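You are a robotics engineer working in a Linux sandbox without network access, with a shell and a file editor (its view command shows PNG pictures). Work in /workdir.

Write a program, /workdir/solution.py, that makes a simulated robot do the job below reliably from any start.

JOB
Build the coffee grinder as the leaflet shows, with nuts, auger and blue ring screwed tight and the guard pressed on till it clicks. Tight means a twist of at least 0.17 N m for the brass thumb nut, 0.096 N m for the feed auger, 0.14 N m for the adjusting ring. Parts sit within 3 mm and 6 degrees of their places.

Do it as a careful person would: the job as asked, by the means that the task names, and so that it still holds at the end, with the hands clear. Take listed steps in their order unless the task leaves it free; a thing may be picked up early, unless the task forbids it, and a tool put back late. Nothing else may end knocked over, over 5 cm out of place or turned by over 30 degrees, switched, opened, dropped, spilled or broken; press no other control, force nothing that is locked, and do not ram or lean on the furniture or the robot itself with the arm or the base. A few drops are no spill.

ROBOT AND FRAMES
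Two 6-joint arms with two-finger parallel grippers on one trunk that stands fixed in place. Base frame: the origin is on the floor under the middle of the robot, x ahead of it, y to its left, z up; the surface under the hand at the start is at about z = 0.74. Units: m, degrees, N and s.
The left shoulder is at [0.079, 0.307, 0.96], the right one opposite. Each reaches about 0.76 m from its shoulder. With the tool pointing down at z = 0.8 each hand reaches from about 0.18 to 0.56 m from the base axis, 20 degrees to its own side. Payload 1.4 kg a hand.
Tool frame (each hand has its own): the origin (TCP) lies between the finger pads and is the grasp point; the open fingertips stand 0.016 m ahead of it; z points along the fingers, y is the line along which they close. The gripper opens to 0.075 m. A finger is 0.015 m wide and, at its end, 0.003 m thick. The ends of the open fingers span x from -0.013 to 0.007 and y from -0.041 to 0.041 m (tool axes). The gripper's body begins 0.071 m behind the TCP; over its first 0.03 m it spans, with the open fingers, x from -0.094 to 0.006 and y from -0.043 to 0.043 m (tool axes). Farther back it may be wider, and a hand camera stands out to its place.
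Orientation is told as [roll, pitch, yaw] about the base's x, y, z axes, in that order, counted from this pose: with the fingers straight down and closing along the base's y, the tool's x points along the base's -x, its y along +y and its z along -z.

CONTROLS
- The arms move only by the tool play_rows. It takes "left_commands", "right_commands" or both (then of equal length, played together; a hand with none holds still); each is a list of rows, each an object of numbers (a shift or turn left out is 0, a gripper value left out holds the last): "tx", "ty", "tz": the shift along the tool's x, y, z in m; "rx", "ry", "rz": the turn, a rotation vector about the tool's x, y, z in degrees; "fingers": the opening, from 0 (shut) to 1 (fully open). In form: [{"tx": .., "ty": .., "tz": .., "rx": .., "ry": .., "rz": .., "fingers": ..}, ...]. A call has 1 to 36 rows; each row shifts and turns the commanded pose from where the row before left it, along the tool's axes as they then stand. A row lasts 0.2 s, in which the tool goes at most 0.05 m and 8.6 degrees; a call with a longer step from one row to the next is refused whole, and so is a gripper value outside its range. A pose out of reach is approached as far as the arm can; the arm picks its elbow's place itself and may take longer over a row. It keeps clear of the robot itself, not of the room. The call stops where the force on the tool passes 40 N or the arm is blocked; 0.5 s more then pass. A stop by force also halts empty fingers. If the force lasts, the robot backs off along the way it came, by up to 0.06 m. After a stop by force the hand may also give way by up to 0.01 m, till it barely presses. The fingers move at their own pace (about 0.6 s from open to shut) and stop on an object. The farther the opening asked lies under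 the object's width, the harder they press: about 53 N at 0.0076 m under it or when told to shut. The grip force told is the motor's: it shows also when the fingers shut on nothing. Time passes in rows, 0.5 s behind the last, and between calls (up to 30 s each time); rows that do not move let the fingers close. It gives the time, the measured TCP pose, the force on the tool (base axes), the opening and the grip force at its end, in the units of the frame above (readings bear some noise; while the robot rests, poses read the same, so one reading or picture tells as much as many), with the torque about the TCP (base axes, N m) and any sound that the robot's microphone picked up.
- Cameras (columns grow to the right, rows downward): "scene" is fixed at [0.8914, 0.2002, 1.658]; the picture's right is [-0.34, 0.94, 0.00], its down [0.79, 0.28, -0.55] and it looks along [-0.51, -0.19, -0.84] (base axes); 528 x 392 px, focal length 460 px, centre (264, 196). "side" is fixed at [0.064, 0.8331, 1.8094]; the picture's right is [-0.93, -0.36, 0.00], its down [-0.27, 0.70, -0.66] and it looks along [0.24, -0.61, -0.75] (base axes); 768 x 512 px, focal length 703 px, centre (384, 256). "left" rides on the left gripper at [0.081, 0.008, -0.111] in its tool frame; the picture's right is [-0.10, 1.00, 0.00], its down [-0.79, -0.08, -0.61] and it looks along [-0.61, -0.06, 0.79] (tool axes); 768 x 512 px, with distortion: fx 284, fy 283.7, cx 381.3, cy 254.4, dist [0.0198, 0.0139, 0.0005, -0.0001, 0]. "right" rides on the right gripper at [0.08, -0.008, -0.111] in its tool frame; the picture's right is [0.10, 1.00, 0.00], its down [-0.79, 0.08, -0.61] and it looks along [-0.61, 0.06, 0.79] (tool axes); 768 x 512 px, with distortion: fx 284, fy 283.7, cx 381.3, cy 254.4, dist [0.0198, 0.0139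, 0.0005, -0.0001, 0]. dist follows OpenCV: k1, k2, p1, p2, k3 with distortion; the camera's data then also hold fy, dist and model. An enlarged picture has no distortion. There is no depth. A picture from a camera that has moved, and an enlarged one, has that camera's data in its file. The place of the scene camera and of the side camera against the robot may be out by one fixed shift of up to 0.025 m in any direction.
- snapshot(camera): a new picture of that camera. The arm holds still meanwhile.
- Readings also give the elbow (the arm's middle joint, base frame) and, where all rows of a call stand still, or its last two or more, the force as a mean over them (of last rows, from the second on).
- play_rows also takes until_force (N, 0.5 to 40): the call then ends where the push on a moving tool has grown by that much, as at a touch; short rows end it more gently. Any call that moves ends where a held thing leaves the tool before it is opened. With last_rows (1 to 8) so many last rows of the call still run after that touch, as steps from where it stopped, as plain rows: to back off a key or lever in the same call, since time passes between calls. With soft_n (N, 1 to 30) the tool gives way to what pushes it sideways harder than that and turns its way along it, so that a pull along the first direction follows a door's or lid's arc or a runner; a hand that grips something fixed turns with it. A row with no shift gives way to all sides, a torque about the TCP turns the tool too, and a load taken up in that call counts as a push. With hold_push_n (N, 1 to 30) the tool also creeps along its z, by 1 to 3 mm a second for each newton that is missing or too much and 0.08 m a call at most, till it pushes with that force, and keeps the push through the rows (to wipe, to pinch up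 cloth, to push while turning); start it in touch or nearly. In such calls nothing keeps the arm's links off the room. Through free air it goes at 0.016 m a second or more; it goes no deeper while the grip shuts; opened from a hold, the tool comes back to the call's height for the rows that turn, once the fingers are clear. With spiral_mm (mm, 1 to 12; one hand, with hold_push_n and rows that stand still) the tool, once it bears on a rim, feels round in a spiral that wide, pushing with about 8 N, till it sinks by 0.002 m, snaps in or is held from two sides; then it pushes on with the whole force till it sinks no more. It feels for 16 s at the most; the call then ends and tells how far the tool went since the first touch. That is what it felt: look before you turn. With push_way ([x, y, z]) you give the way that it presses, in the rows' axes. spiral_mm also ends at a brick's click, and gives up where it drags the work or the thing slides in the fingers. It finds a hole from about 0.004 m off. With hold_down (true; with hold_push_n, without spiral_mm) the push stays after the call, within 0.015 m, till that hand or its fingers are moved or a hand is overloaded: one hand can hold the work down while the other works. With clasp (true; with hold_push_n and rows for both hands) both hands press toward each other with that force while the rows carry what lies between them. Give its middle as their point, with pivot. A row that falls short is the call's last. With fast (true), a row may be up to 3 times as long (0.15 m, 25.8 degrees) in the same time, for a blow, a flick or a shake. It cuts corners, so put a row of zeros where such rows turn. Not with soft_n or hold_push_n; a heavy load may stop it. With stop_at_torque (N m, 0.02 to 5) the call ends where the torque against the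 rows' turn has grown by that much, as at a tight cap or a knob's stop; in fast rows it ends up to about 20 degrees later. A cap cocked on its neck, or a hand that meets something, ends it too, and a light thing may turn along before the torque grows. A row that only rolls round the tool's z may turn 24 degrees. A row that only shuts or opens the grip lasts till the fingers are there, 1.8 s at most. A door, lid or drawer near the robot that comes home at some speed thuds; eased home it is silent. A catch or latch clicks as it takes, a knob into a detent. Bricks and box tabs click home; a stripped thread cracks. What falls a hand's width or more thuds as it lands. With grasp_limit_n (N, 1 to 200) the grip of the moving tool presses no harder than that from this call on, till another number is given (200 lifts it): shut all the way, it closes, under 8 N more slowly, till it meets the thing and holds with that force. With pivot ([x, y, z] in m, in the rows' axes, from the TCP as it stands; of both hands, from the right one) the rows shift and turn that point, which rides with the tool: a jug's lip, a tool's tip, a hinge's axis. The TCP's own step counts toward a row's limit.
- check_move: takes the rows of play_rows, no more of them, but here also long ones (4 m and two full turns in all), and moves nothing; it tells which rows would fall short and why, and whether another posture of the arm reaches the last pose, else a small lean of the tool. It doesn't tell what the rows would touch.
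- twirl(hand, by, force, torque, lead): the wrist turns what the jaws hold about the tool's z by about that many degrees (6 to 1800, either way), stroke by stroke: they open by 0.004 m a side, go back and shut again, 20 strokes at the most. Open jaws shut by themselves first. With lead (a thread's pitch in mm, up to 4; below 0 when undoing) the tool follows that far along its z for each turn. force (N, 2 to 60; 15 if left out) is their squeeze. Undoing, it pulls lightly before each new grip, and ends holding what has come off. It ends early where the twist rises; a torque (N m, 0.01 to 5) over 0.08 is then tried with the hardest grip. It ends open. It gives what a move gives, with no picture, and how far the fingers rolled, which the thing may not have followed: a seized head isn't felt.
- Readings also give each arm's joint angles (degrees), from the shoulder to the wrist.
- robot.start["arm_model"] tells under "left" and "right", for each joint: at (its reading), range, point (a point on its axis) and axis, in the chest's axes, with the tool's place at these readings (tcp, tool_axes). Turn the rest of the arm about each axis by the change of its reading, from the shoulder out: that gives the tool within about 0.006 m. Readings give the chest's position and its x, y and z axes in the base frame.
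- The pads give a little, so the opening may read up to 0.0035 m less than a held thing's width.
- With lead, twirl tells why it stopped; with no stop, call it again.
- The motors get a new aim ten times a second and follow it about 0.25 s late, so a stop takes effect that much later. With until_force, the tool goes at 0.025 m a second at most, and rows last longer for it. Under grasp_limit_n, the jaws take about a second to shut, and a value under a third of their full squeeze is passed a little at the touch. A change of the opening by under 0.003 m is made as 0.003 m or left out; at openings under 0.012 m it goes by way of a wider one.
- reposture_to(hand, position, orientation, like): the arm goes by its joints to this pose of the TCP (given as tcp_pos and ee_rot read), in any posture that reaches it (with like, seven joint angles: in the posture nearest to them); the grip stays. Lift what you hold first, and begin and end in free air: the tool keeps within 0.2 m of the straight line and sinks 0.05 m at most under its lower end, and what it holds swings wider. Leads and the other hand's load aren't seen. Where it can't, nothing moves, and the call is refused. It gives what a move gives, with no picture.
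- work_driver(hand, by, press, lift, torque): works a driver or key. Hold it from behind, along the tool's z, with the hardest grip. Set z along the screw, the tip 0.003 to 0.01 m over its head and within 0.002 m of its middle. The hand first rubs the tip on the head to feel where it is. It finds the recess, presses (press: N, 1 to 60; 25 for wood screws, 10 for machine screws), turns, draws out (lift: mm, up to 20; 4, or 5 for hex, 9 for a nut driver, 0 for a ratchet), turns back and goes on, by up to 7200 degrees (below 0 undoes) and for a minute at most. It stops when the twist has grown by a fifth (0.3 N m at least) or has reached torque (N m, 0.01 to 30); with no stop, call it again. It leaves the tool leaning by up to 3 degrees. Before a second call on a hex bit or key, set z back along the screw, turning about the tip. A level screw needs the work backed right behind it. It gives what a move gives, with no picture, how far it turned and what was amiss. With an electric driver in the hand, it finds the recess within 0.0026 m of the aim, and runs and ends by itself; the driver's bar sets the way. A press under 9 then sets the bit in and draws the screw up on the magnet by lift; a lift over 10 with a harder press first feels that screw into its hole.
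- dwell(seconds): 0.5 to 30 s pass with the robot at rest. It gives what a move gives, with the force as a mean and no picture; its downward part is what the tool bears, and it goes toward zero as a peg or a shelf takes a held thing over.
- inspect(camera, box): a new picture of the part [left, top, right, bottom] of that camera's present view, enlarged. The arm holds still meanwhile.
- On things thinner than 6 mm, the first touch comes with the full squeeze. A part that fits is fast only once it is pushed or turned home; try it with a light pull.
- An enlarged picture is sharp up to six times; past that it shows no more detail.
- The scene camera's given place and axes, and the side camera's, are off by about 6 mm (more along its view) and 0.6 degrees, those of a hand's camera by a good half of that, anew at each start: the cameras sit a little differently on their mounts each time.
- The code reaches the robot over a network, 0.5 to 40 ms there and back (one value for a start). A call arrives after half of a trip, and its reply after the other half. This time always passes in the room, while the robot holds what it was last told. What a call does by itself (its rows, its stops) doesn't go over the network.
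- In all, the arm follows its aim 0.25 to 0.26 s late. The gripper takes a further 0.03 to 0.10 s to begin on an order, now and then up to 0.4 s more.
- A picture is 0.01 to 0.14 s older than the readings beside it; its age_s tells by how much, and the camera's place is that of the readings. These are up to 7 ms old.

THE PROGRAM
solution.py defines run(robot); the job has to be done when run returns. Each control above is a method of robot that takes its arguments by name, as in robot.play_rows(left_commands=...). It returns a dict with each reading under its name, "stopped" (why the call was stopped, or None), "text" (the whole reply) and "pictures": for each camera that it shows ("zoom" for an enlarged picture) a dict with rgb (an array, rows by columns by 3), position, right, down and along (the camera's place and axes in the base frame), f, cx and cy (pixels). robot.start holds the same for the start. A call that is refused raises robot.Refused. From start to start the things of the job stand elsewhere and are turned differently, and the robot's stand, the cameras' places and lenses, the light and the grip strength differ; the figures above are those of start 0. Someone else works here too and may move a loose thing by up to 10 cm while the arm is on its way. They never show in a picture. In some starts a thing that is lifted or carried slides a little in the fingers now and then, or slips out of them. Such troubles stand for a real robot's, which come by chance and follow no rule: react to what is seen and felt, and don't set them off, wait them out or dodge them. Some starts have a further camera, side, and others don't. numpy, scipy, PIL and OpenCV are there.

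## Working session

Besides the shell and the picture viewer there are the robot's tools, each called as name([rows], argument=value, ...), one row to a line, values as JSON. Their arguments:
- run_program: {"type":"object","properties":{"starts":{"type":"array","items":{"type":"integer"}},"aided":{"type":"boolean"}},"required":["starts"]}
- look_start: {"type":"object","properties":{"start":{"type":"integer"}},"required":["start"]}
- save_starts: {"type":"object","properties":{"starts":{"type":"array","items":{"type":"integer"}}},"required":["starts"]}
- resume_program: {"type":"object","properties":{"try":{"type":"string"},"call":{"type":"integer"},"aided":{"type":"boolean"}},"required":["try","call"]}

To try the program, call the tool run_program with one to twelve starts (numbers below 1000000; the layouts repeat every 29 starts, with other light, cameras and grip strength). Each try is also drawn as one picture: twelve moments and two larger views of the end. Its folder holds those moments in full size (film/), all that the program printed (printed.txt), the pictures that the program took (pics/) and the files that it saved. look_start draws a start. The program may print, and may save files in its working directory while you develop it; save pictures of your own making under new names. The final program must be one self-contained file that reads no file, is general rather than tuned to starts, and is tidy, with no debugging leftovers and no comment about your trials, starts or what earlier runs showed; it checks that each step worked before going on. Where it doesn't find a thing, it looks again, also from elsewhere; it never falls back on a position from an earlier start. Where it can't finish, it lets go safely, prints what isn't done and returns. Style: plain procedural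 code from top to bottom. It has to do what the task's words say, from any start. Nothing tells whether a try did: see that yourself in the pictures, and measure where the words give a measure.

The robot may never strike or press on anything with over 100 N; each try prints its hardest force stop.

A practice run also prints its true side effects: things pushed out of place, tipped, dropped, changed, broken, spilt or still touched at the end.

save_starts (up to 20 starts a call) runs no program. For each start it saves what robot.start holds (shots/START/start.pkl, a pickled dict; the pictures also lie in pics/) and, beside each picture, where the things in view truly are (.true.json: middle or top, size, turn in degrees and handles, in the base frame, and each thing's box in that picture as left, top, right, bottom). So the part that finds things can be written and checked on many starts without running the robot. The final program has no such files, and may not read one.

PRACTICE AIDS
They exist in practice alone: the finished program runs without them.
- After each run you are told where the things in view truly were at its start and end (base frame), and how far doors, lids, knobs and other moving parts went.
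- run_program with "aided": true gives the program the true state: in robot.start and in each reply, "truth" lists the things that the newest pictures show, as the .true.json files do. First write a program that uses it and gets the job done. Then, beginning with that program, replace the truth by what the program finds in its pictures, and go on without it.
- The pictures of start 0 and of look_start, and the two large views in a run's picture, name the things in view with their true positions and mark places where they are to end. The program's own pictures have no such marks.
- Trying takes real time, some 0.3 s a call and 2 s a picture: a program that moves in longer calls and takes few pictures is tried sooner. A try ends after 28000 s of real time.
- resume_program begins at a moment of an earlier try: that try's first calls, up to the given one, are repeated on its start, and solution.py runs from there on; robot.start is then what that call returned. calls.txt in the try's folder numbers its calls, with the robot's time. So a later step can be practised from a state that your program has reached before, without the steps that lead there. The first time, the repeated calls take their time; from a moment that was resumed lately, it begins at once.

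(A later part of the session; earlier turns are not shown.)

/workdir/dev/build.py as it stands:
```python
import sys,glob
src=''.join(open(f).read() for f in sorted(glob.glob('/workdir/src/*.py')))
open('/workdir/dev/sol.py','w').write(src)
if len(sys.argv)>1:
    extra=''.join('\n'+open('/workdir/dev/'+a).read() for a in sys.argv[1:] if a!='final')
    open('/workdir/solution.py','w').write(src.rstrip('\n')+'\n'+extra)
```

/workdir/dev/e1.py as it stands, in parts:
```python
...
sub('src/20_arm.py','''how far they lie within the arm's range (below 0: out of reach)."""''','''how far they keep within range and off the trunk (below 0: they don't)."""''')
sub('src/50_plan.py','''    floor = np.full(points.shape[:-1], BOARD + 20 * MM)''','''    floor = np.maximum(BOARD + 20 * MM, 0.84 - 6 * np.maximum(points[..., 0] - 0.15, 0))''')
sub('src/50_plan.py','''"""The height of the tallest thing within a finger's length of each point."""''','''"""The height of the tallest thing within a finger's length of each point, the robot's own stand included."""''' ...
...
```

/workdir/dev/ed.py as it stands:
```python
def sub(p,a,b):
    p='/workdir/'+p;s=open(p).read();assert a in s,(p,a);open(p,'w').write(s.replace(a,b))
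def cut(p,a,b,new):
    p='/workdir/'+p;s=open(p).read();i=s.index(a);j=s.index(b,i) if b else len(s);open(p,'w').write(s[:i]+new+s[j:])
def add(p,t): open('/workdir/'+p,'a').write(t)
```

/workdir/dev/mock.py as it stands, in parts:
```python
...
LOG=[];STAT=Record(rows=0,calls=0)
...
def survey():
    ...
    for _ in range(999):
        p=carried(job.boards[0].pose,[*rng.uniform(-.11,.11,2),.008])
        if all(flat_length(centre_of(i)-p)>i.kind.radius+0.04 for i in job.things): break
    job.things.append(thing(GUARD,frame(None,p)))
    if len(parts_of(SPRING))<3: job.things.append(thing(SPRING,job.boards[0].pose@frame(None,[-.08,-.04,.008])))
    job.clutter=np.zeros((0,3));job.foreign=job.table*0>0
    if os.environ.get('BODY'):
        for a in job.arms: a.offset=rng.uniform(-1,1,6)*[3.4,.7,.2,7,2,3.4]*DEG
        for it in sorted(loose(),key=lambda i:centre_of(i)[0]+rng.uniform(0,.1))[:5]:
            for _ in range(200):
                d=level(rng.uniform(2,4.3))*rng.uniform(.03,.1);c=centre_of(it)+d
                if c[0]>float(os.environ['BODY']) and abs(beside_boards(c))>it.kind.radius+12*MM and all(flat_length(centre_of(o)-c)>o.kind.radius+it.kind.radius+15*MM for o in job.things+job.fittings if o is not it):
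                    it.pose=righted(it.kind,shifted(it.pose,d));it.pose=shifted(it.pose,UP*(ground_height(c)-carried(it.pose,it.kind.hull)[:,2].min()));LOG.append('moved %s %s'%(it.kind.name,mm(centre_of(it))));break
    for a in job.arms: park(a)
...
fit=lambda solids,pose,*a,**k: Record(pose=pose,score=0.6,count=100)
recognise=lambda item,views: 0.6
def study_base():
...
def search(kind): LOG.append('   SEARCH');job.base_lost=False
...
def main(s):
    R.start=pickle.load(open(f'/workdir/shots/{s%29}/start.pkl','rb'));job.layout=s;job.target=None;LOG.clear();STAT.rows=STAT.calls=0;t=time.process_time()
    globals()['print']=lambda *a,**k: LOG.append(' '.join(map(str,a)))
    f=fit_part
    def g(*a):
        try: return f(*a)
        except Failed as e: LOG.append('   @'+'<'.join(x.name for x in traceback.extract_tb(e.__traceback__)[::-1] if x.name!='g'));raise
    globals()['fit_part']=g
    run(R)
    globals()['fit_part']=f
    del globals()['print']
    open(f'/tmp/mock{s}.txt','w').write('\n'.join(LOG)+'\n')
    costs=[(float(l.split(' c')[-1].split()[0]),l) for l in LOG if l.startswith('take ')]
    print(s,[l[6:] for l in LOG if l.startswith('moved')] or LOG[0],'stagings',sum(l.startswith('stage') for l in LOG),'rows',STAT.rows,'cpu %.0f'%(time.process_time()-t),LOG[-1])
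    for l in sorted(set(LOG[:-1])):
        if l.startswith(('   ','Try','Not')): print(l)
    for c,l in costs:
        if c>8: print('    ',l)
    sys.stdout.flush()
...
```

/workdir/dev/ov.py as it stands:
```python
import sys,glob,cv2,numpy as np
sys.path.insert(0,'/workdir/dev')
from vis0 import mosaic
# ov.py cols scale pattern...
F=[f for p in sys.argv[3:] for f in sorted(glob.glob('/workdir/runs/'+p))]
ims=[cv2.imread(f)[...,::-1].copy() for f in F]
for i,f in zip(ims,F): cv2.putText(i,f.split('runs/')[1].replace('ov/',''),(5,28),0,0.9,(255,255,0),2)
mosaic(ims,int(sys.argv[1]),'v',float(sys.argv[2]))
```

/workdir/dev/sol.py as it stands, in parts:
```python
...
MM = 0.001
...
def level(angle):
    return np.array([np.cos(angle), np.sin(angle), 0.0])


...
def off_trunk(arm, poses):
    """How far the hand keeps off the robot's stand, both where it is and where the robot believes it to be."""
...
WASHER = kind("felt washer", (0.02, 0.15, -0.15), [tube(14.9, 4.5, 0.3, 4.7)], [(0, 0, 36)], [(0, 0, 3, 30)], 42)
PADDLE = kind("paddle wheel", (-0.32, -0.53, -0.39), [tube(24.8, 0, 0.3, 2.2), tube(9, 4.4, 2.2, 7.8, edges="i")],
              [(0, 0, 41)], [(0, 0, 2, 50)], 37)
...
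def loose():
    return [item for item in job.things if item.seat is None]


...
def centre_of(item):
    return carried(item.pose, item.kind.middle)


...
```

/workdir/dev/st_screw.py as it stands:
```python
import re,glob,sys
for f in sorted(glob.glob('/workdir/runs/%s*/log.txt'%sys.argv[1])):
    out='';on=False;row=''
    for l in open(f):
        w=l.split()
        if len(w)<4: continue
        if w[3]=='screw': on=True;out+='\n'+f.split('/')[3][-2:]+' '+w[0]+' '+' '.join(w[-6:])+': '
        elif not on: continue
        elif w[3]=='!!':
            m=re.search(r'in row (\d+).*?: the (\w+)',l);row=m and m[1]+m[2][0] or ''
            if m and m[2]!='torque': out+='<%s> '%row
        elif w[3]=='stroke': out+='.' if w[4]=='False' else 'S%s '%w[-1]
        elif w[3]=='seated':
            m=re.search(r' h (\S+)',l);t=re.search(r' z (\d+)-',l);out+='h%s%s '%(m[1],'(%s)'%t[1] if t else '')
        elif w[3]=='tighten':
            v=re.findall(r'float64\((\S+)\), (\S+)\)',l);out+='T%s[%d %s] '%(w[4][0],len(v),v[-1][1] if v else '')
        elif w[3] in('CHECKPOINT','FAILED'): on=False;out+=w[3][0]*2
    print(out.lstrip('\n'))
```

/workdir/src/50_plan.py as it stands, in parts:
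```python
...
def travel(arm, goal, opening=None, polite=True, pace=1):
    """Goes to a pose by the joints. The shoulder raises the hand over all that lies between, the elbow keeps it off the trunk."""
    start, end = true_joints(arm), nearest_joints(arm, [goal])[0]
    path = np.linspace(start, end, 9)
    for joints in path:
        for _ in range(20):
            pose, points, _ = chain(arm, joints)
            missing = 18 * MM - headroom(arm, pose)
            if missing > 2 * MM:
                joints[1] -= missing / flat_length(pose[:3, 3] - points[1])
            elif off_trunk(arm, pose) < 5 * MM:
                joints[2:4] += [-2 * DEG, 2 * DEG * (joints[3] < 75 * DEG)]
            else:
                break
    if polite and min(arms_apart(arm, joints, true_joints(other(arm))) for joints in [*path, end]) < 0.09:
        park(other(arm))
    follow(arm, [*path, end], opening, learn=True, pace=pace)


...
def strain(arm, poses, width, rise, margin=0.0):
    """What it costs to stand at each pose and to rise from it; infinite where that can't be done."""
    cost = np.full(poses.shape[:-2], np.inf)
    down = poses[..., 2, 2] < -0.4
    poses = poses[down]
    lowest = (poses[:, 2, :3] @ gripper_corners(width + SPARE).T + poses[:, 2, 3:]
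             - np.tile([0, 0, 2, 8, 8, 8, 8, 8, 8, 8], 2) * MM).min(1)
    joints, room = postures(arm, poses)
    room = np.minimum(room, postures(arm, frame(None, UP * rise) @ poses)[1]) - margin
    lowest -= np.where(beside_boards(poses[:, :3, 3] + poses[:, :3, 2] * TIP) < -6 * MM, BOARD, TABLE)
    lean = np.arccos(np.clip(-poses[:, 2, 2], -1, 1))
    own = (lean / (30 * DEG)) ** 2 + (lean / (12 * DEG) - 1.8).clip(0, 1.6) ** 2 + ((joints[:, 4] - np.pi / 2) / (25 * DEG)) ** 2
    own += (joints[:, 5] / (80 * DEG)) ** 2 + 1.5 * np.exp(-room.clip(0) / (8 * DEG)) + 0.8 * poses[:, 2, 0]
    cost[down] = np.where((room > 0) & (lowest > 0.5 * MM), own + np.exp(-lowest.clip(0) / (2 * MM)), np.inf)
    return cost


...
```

```bash
cd /workdir/dev; python3 - <<'E'
from ed import *
sub('src/50_plan.py','''    cost[down] = np.where((room > 0) & (lowest > 0.5 * MM), own + np.exp(-lowest.clip(0) / (2 * MM)), np.inf)
''','''    own += np.exp(-lowest.clip(0) / (2 * MM)) + 8 * (lowest < 0.5 * MM)
    cost[down] = np.where((room > 0) & (lowest > -0.7 * MM), own, np.inf)
''')
sub('src/50_plan.py','elif off_trunk(arm, pose) < 5 * MM:','elif off_trunk(arm, pose) < 8 * MM:')
sub('dev/mock.py','recognise=lambda item,views: 0.6','def recognise(item,views): item.score=0.6;return 0.6')
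sub('dev/mock.py',"""        for it in sorted(loose(),key=lambda i:centre_of(i)[0]+rng.uniform(0,.1))[:5]:
            for _ in range(200):
                d=level(rng.uniform(2,4.3))*rng.uniform(.03,.1);c=centre_of(it)+d
""","""        for it in sorted(loose(),key=lambda i:rng.uniform(0,.1)-(i.kind in (PADDLE,WASHER)))[:8]:
            for _ in range(200):
                d=level(rng.uniform(0,6.3))*rng.uniform(.03,.1);c=centre_of(it)+d
""")
sub('dev/mock.py',"print(s,[l[6:] for l in LOG if l.startswith('moved')] or LOG[0],","print(s,[l for l in LOG if l.startswith('base')][:1],")
E
python3 build.py; (BODY=0.25 NOCHECK=1 timeout 570 python3 mock.py 0 3 8 13 20 23 24 25 > /tmp/m1.txt 2>&1 &  BODY=0.25 NOCHECK=1 timeout 570 python3 mock.py 26 28 9 1 2 4 5 6 > /tmp/m2.txt 2>&1; wait); cat /tmp/m1.txt /tmp/m2.txt | cut -c1-230
```

```text
0 ['base [524.   5.] goal (array([388.,   4.]), np.float64(135.7))'] stagings 2 rows 1988 cpu 21 The grinder is built.
     take  le wheel t0 l c13.2 [l5 r0 y-3]->[l5 r0 y1] stop 14 w50 g[ 0. -0. 16.]
3 ['base [510.  -4.] goal (array([392.,  12.]), np.float64(137.3))'] stagings 4 rows 2345 cpu 59 The grinder is built.
     take  le wheel t0 l c13.1 [l4 r0 y0]->[l5 r0 y-1] stop 14 w50 g[ 0. -0. 16.]
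8 ['base [452.  56.] goal None'] stagings 4 rows 2116 cpu 45 The grinder is built.
     take  le wheel t0 l c13.7 [l4 r0 y-3]->[l5 r0 y0] stop 14 w50 g[ 0. -0. 16.]
13 ['base [464. 116.] goal None'] stagings 8 rows 2493 cpu 50 The grinder is built.
20 ['base [515.  63.] goal (array([388.,  56.]), np.float64(133.8))'] stagings 2 rows 2088 cpu 21 The grinder is built.
     take  le wheel t0 l c12.9 [l4 r0 y1]->[l4 r0 y0] stop 14 w50 g[ 0. -0. 16.]
23 ['base [434.   3.] goal None'] stagings 2 rows 1909 cpu 43 The grinder is built.
     take  le wheel t0 l c14.5 [l5 r0 y-1]->[l5 r0 y49] stop 16 w50 g[ 0. -0. 16.]
24 ['base [519.   5.] goal (array([388.,   4.]), np.float64(135.6))'] stagings 2 rows 2107 cpu 21 The grinder is built.
     take  le wheel t0 l c13.2 [l5 r0 y-2]->[l5 r0 y1] stop 14 w50 g[ 0.  0. 16.]
25 ['base [491. 156.] goal (array([388., 160.]), np.float64(130.1))'] stagings 4 rows 2215 cpu 23 The grinder is built.
     take  le wheel t0 l c12.9 [l4 r0 y-1]->[l5 r0 y2] stop 14 w50 g[ 0. -0. 16.]
26 ['base [443.  -5.] goal (array([388.,   4.]), np.float64(137.9))'] stagings 2 rows 2097 cpu 21 The grinder is built.
     take  le wheel t0 l c13.2 [l4 r0 y-1]->[l5 r0 y0] stop 14 w50 g[ 0.  0. 16.]
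28 ['base [494. 110.] goal (array([388., 112.]), np.float64(128.2))'] stagings 5 rows 2375 cpu 32 The grinder is built.
     take  le wheel t0 l c12.9 [l5 r0 y0]->[l5 r0 y-1] stop 14 w50 g[ 0. -0. 16.]
9 ['base [511.  36.] goal (array([424.,  64.]), np.float64(116.0))'] stagings 3 rows 2054 cpu 35 The grinder is built.
     take  le wheel t0 l c13.2 [l4 r0 y0]->[l5 r0 y1] stop 14 w50 g[ 0.  0. 16.]
1 ['base [568.  41.] goal (array([436.,  52.]), np.float64(136.4))'] stagings 3 rows 2139 cpu 37 The grinder is built.
2 ['base [605. -14.] goal (array([436.,   0.]), np.float64(140.6))'] stagings 6 rows 2418 cpu 40 The grinder is built.
     take  le wheel t0 l c14.6 [l5 r0 y1]->[l4 r0 y-56] stop 14 w50 g[ 0. -0. 16.]
4 ['base [500.  62.] goal (array([396.,  48.]), np.float64(137.0))'] stagings 3 rows 2156 cpu 35 The grinder is built.
5 ['base [483.   6.] goal (array([388.,  16.]), np.float64(131.5))'] stagings 0 rows 1857 cpu 17 The grinder is built.
     take  le wheel t0 l c13.1 [l4 r0 y0]->[l5 r0 y-1] stop 14 w50 g[ 0.  0. 16.]
6 ['base [637.  57.] goal (array([436.,  56.]), np.float64(133.7))'] stagings 4 rows 2144 cpu 33 The grinder is built.
     take  der base t0 l c8.8 [l39 r0 y-2]->[l39 r0 y8] stop 0 w8 g[35.  0. 51.]
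     take  le wheel t0 l c13.3 [l5 r0 y-1]->[l5 r0 y0] stop 14 w50 g[ 0. -0. 16.]
```

```bash
cd /workdir; grep -hE "crack|thud" runs/030_*/log.txt | grep -v "NEW KEYS" | cut -c1-200 | head; python3 - <<'E'
import re,glob,collections
import numpy as np
S=collections.defaultdict(list);H=collections.defaultdict(list);T=collections.defaultdict(list)
for f in sorted(glob.glob('runs/030_*/log.txt')):
    st=f.split('start')[1].split('/')[0];kind=None
    for l in open(f):
        c=l.split()[0]
        m=re.search(r'study (.*?) (-?\d\.\d\d) moved',l)
        if m: T[m[1]].append((float(m[2]),st,c))
        m=re.search(r'seated (.*?) h (-?[\d.]+) sc (-?[\d.]+)',l)
        if m: S[m[1]].append((float(m[3]),float(m[2]),st,c))
        m=re.search(r' take (.*?) [lr] c',l)
        if m: kind=m[1]
        m=re.search(r' held (-?\d\.\d\d)',l)
        if m: H[kind].append((float(m[1]),st,c))
for k in T: print('study',k,len(T[k]),sorted(T[k])[:5])
for k in H: print('held',k,len(H[k]),sorted(H[k])[:3])
for k in S: print('seat',k,len(S[k]),sorted(S[k])[:3])
E
python3 dev/st_screw.py 030 2>&1 | tail -50 | cut -c1-200
```

```text
study drive gear 15 [(0.64, '152', '76'), (0.64, '154', '50'), (0.65, '147', '125'), (0.65, '167', '76'), (0.65, '170', '75')]
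study grinding chamber 20 [(-0.13, '152', '131'), (0.51, '170', '111'), (0.52, '146', '127'), (0.53, '152', '178'), (0.55, '152', '111')]
study brass thumb nut 36 [(0.19, '167', '497'), (0.21, '148', '313'), (0.53, '148', '360'), (0.54, '154', '362'), (0.54, '158', '331')]
study felt washer 12 [(0.69, '167', '717'), (0.7, '154', '509'), (0.71, '145', '453'), (0.72, '148', '509'), (0.72, '152', '503')]
study paddle wheel 12 [(0.69, '152', '534'), (0.71, '167', '747'), (0.72, '146', '548'), (0.72, '148', '538'), (0.72, '154', '545')]
study cone burr 13 [(0.13, '169', '529'), (0.31, '161', '546'), (0.46, '146', '576'), (0.49, '170', '534'), (0.5, '145', '519')]
study feed auger 16 [(0.46, '145', '550'), (0.48, '146', '50'), (0.5, '151', '579'), (0.53, '158', '598'), (0.57, '148', '592')]
study short spring 52 [(-0.04, '151', '780'), (0.13, '152', '708'), (0.17, '145', '674'), (0.18, '147', '741'), (0.4, '167', '1017')]
study burr carrier 15 [(0.63, '170', '966'), (0.64, '167', '1078'), (0.65, '167', '1102'), (0.65, '170', '988'), (0.67, '147', '913')]
study ring burr 10 [(0.64, '146', '1047'), (0.64, '151', '955'), (0.64, '152', '875'), (0.64, '161', '963'), (0.65, '167', '1136')]
study adjusting ring 10 [(0.69, '167', '1168'), (0.69, '170', '1043'), (0.72, '145', '885'), (0.72, '151', '984'), (0.73, '146', '1083')]
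study hopper gasket 14 [(0.52, '167', '1278'), (0.61, '167', '1252'), (0.61, '170', '1131'), (0.65, '151', '1070'), (0.66, '146', '1170')]
study finger guard 14 [(-0.21, '146', '1201'), (0.63, '167', '1332'), (0.68, '147', '1092'), (0.7, '145', '996'), (0.7, '152', '1058')]
held drive gear 12 [(0.57, '170', '87'), (0.59, '152', '87'), (0.63, '146', '110')]
held grinding chamber 19 [(0.31, '148', '116'), (0.32, '148', '130'), (0.36, '151', '152')]
held brass thumb nut 48 [(0.54, '146', '413'), (0.54, '148', '194'), (0.54, '161', '177')]
held felt washer 12 [(0.65, '146', '528'), (0.66, '170', '470'), (0.68, '154', '521')]
held paddle wheel 12 [(0.62, '146', '560'), (0.65, '170', '510'), (0.72, '158', '557')]
held cone burr 11 [(0.29, '161', '561'), (0.4, '167', '797'), (0.42, '145', '530')]
held feed auger 22 [(0.47, '146', '668'), (0.49, '151', '600'), (0.51, '145', '586')]
held short spring 38 [(0.31, '170', '827'), (0.35, '146', '835'), (0.36, '146', '848')]
held burr carrier 10 [(0.61, '147', '927'), (0.61, '151', '934'), (0.61, '154', '858')]
held ring burr 11 [(0.64, '146', '1071'), (0.65, '170', '1029'), (0.67, '152', '892')]
held adjusting ring 20 [(0.57, '170', '1058'), (0.59, '167', '1186'), (0.59, '170', '1064')]
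held hopper gasket 11 [(0.58, '146', '1190'), (0.62, '167', '1314'), (0.62, '170', '1165')]
held finger guard 13 [(0.62, '170', '1226'), (0.67, '167', '1370'), (0.68, '170', '1220')]
seat drive gear 12 [(0.5, 0.4, '170', '104'), (0.55, 0.4, '152', '104'), (0.59, 0.6, '167', '102')]
seat grinding chamber 12 [(0.51, 0.4, '167', '166'), (0.54, 0.3, '170', '133'), (0.57, 0.2, '161', '157')]
seat brass thumb nut 169 [(0.46, 2.1, '146', '464'), (0.46, 3.0, '148', '437'), (0.48, 0.5, '146', '481')]
seat felt washer 12 [(0.49, 0.2, '146', '541'), (0.6, 0.7, '147', '541'), (0.61, 0.9, '167', '740')]
seat paddle wheel 12 [(0.51, 0.4, '146', '569'), (0.55, 0.7, '167', '776'), (0.57, 0.9, '170', '527')]
seat cone burr 11 [(0.29, -0.4, '161', '578'), (0.38, -0.4, '146', '605'), (0.42, 0.1, '152', '588')]
seat feed auger 67 [(0.41, 6.9, '170', '600'), (0.43, -0.7, '146', '768'), (0.45, 3.2, '146', '688')]
seat short spring 31 [(0.5, 0.7, '170', '846'), (0.51, -0.4, '154', '768'), (0.55, 0.6, '167', '977')]
seat burr carrier 10 [(0.63, 0.3, '167', '1129'), (0.63, 0.3, '170', '1013'), (0.63, 0.4, '154', '868')]
seat ring burr 10 [(0.57, -0.4, '146', '1078'), (0.58, -0.5, '170', '1038'), (0.61, -0.7, '147', '969')]
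seat adjusting ring 48 [(0.54, 0.2, '170', '1110'), (0.54, 3.2, '170', '1090'), (0.55, -0.2, '146', '1147')]
seat hopper gasket 10 [(0.51, 0.3, '170', '1176'), (0.55, 0.3, '167', '1328'), (0.59, 2.0, '158', '1141')]
seat finger guard 30 [(0.58, -0.6, '146', '1305'), (0.58, 0.5, '170', '1233'), (0.59, -0.7, '170', '1252')]
45 191 nut l run 210 lean 5: h6.9 h4.5 .h2.2 ..S-135 h0.8 TT[19 0.38] h0.8 CC
45 314 nut l run 145 lean 0: h6.5 h5.0 h3.5 .h2.0 ....h0.5 S-11 h0.5 TT[29 0.28] h0.4 CC
45 599 auger l run 210 lean 0: h3.8 ..h1.3 .S-55 h0.0 TT[22 0.26] h0.2 CC
45 914 ring l run 210 lean 0: h4.2 ...h0.3 S-26 h0.1 TT[2 0.46] h0.3 CC
46 236 nut l run 130 lean 0: h5.8 h4.7 h3.3 S-72 h2.0 TF[24 0.03] ...h0.4 .S-87 h-0.1 TT[6 0.36] h0.1 CC
46 420 nut r run 210 lean 20: h6.2 h4.5 .h2.1 ..S174 h0.5 TT[18 0.47] h-0.2 CC
46 682 auger l run 210 lean 0: h3.2 ...h0.3 S-43 h0.2 TF[32 0.02] S-1 h-0.7 TT[1 0.3] h-0.6 CC
46 1117 ring l run 210 lean 0: h4.0 ...h-0.2 S-3 h-0.1 TT[2 0.5] h-0.3 CC
47 214 nut r run 90 lean 25: h6.2 h4.9 h3.9 h2.9 ..h2.0 ....h1.0 ....h-0.1 <8h> S70 h0.0 TT[17 0.42] h-0.1 CC
47 426 nut l run 210 lean 20: h6.4 h4.3 .h2.0 ...<21h> S-209 h0.5 TT[2 0.41] h0.4 CC
47 637 auger r run 210 lean 10: h3.9 .S203 h1.1 TF[33 -0.03] ..S1 h-0.3 TT[3 0.24] h0.3 CC
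47 1004 ring r run 210 lean 10: h4.0 ..S91 h-0.1 TT[15 0.45] h-0.0 CC
48 201 nut l run 190 lean 5: h6.8 h4.9 h1.9 ....h-0.1 S-10 h0.4 TT[25 0.36] h-0.0 CC
48 386 nut l run 175 lean 0: h5.8 h4.6 h3.0 ...h0.9 .S-9 h0.4 TT[26 0.32] h0.3 CC
48 626 auger l run 210 lean 0: h3.7 ..h0.9 S-187 h0.1 TF[33 0.05] ..h-0.2 TT[1 0.3] h-0.1 CC
51 207 nut r run 205 lean 20: h6.4 h4.3 .h2.2 ...S66 h0.4 TT[24 0.41] h0.2 CC
51 374 nut l run 210 lean 10: h6.6 h4.2 .h1.9 ..S-166 h0.4 TT[30 0.38] h0.4 CC
51 607 auger l run 210 lean 5: h3.6 S-96 h2.7 .h1.7 ..S-116 h-0.3 TT[23 0.22] h-0.3 CC
51 1018 ring l run 210 lean 5: h4.4 ...h0.4 S-2 h-0.0 TT[2 0.44] h0.5 CC
52 242 nut l run 210 lean 10: h6.4 h4.0 .h1.8 ...S-3 h0.3 TT[13 0.36] h0.3 CC
52 393 nut r run 210 lean 10: h6.9 h4.3 .h2.1 ...S0 h0.6 TT[18 0.35] h0.7 CC
52 616 auger l run 210 lean 0: h3.6 ...h0.7 .S-47 h-0.1 TT[21 0.29] h-0.2 CC
52 939 ring l run 210 lean 0: h4.0 .S-7 h1.6 TF[27 0.05] h0.3 S-43 h0.0 TT[13 0.37] h-0.0 CC
54 222 nut l run 195 lean 10: h6.5 h4.3 .h2.4 ...S-160 h0.5 TT[26 0.41] h0.4 CC
54 395 nut l run 210 lean 20: h6.6 h4.3 .h1.9 ..S-129 h0.5 TT[23 0.46] h0.6 CC
54 633 auger l run 210 lean 0: h3.8 ..h1.3 .S-61 h0.1 TT[21 0.19] h0.1 CC
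54 936 ring l run 210 lean 0: h4.3 ..S-101 h0.3 TT[9 0.51] h0.4 CC
58 187 nut l run 175 lean 20: h6.4 h4.7 h2.9 ...h1.0 S-170 h0.5 TF[31 0.12] .S-2 h0.4 TT[4 0.33] h0.3 CC
58 405 nut l run 210 lean 10: h6.3 h3.8 ..h1.6 ..S-135 h0.1 TT[19 0.32] h0.3 CC
58 623 auger l run 210 lean 0: h3.8 S-3 h2.2 TF[36 0.01] h1.6 ....h0.1 .S-78 h-0.1 TT[22 0.27] h-0.0 CC
58 1048 ring l run 210 lean 0: h4.4 ...h0.4 S-9 h0.3 TT[5 0.34] h0.4 CC
61 189 nut l run 210 lean 0: h6.3 h4.3 .h1.9 ...S-1 h0.3 TT[8 0.39] h0.4 CC
61 328 nut l run 135 lean 0: h6.2 h4.7 h3.3 ..h2.0 ...S-120 h0.5 TF[25 0.01] .S-4 h0.2 TT[14 0.38] h0.1 CC
61 619 auger l run 210 lean 0: h3.8 S-30 h2.2 TF[37 0.02] h1.1 .S-98 h0.2 TF[35 -0.01] .h-0.1 S-0 h-0.0 TT[10 0.31] h-0.2 CC
61 1022 ring l run 210 lean 0: h4.3 ..S-96 h0.3 TT[12 0.53] h0.3 CC
67 220 nut l run 45 lean 25: h6.4 h5.5 h4.7 h3.8 h2.7 .....h1.8 ........h1.0 .....S-15 h0.3 TT[25 0.41] h0.3 CC
67 574 nut l run 210 lean 20: h6.6 h4.0 .h2.0 ...S-5 h0.4 TF[28 -0.04] S-10 h0.5 TT[10 0.41] h0.6 CC
67 849 auger l run 210 lean 10: h4.1 ..h1.1 ..S-1 h0.4 TT[9 0.24] h0.3 CC
67 1193 ring l run 210 lean 10: h4.4 ..S-96 h0.5 TT[14 0.52] h0.4 CC
69 190 nut r run 160 lean 15: h6.4 h4.6 h3.0 ...h1.3 ..S83 h0.5 TF[33 0.09] h0.4 S16 h0.4 TT[8 0.32] h0.6 CC
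69 375 nut r run 195 lean 20: h6.5 h4.5 h2.5 ...S185 h-0.7 TT[18 0.36] h0.3 CC
70 175 nut l run 210 lean 0: h6.7 h4.5 h2.6 ..S-144 h1.0 TT[24 0.31] h0.8 CC
70 303 nut l run 150 lean 0: h6.3 h4.8 h3.4 ..h1.9 ..S-66 h1.1 TF[24 0.03] h0.5 S-2 h0.5 TT[19 0.3] h0.4 CC
70 600 auger l run 210 lean 0: h4.1 S-13 h2.2 TF[33 -0.03] h1.4 S-3 h1.3 TF[34 0.02] S-3 h0.7 TF[33 -0.04] h0.0 S-3 h0.5 TT[25 0.24] h0.0 CC
70 1071 ring l run 210 lean 0: h4.3 S-1 h3.2 .h0.9 S-100 h0.2 TT[8 0.44] h0.1 CC
```

```bash
cd /workdir; rm -f pics/v.png; python3 dev/ov.py 2 0.6 '030_start161/ov/*coneburr.jpg' '030_start146/ov/*coneburr.jpg'; cat src/34_fit.py
```

```text
# ---------------------------------------------------------------- fitting solids to pictures

def slopes_of(rgb):
    """The products xx, xy and yy of the colours' slopes."""
    tone = cv2.GaussianBlur(cv2.log(np.maximum(rgb, 0) + np.float32(25)), (0, 0), 0.8)
    gx, gy = cv2.Sobel(tone, -1, 1, 0, scale=0.125), cv2.Sobel(tone, -1, 0, 1, scale=0.125)
    return cv2.merge([cv2.transform(product, np.ones((1, 3))) for product in (gx * gx, gx * gy, gy * gy)])


def patch(view, centre, radius, grain):
    """The part of a picture round centre, at grain metres a pixel, with the slopes of its colours."""
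    local = (centre - view.pose[:3, 3]) @ view.pose[:3, :3]
    if local[2] < 0.45 * norm(local):
        return None
    scale, middle = norm(local) / view.f / grain, pixels_of(view, centre)
    half = view.f * radius * norm(local) / local[2] ** 2 + 10 / scale
    low, high = np.int32(np.maximum(middle - half, 0)), np.int32(np.minimum(middle + half, view.rgb.shape[1::-1]))
    if np.any((high - low) * scale < 16):
        return None
    rgb = cv2.resize(view.rgb[low[1]:high[1], low[0]:high[0]], None, fx=scale, fy=scale,
                     interpolation=cv2.INTER_AREA if scale < 1 else cv2.INTER_CUBIC)
    part = Record(pose=view.pose, dist=view.dist, f=view.f * scale, fy=view.fy * scale, rgb=rgb, slopes=slopes_of(rgb),
                  cx=(view.cx - low[0] + 0.5) * scale - 0.5, cy=(view.cy - low[1] + 0.5) * scale - 0.5)
    free = 1 - hand_shadow(view, part) if view.opening is not None else np.ones(rgb.shape[:2], np.uint8)
    part.free = cv2.erode(free, np.ones((5, 5), np.uint8), borderValue=0)
    return part


def sample(image, pixels):
    return cv2.remap(image, pixels.astype(np.float32), None, cv2.INTER_LINEAR)


def edge_strength(slopes, nx, ny):
    xx, xy, yy = cv2.split(slopes)
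    across = np.abs(xx * (nx * nx) + xy * (2 * nx * ny) + yy * (ny * ny))
    return np.maximum(np.sqrt(across) - 0.6 * np.sqrt(np.abs(xx + yy - across)), 0)


def projected_edges(part, points, ways):
    pixels = pixels_of(part, points)
    normals = unit(pixels_of(part, points + ways * 0.1 * MM) - pixels)[:, ::-1] * [1, -1]
    return pixels, normals


def nearest_edges(part, pixels, normals, window):
    """For each pixel: how far along its normal the likeliest edge lies, and how clear that is."""
    steps = np.arange(-np.ceil(2 * window) - 1, np.ceil(2 * window) + 2)
    line = pixels[:, None] + steps[:, None] * normals[:, None]
    strength = edge_strength(sample(part.slopes, line), *np.float32(normals.T[:, :, None]))
    before, here, after = strength[:, :-2], strength[:, 1:-1], strength[:, 2:]
    offset = steps[1:-1] + 0.5 * (after - before) / np.maximum(2 * here - before - after, 1e-6)
    clear = (here > before) * (here >= after) * here ** 2 / (here ** 2 + 0.02 ** 2)
    best = np.arange(len(line)), np.argmax(clear * here ** 0.25 * np.exp(-0.5 * (offset / window) ** 2), 1)
    return np.where(clear[best] > 0, offset[best], 0), clear[best]


def fit_level(solids, pose, parts, grain, spread, cover=(), slack=0.35 * MM, windows=(3, 2.2, 1.6, 1.2, 1)):
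    """Moves the solids onto the edges in the patches. Each patch may be off by a small shift of its own."""
    start, size = pose, 6 + 2 * len(parts)
    cover = placed(cover, inverse(pose))
    lines = [outline(solids, carried(inverse(pose), part.pose[:3, 3]), 4 * grain, cover) for part in parts]
    shifts = np.array([part.shift for part in parts])
    prior = np.concatenate([spread, np.full(size - 6, slack)]) ** -2.0
    for window in windows:
        state = np.concatenate([-pose_error(start, pose), shifts.ravel()])
        normal, pull, scores = np.diag(prior), -prior * state, []
        for k, (part, (points, ways)) in enumerate(zip(parts, lines)):
            levers = points @ pose[:3, :3].T
            points = levers + pose[:3, 3] + part.pose[:3, :2] @ shifts[k]
            pixels, normals = projected_edges(part, points, ways @ pose[:3, :3].T)
            seen = sample(part.free, pixels[None])[0] > 0 if len(pixels) else []
            if not np.any(seen):
                continue
            offset, clear = nearest_edges(part, pixels[seen], normals[seen], window)
            local = (points[seen] - part.pose[:3, 3]) @ part.pose[:3, :3]
            slope = np.column_stack([normals[seen], -(normals[seen] * local[:, :2]).sum(1) / local[:, 2]])
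            slope *= part.f / local[:, 2:]
            way = slope @ part.pose[:3, :3].T
            rows = np.zeros((len(way), size))
            rows[:, :3], rows[:, 3:6], rows[:, 6 + 2 * k:8 + 2 * k] = way, cross(levers[seen], way), slope[:, :2]
            weight = clear / (1 + (offset / window) ** 2) ** 2 / (2 * window) ** 2
            normal += rows.T * weight @ rows
            pull += rows.T @ (weight * offset)
            scores.append(clear * np.exp(-0.5 * offset ** 2))
        step = np.linalg.solve(normal, pull)
        pose, shifts = shifted(turned(pose, step[3:6], pose[:3, 3]), step[:3]), shifts + step[6:].reshape(-1, 2)
    counts = np.array([len(score) for score in scores] + [0])
    means = np.array([score.sum() / (len(score) + 3) for score in scores] + [0])
    weights = counts ** 0.3 + 1e-9
    return Record(pose=pose, score=np.average(np.sqrt(means), weights=weights) ** 2, count=counts.sum(), shifts=shifts)


def fit(solids, pose, views, radius, grains, spread, cover=(), slack=0.35 * MM, shifts=()):
    shifts = dict(shifts)
    found = Record(pose=pose, score=0.0, count=0, shifts=shifts)
    for grain in grains:
        parts = {k: patch(view, found.pose[:3, 3], radius, grain * MM) for k, view in enumerate(views)}
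        parts = {k: part for k, part in parts.items() if part}
        for k, part in parts.items():
            part.shift = shifts.get(k, np.zeros(2))
        if parts:
            found = fit_level(solids, found.pose, list(parts.values()), grain * MM, spread, cover, slack)
            shifts = found.shifts = dict(zip(parts, found.shifts))
    return found
```

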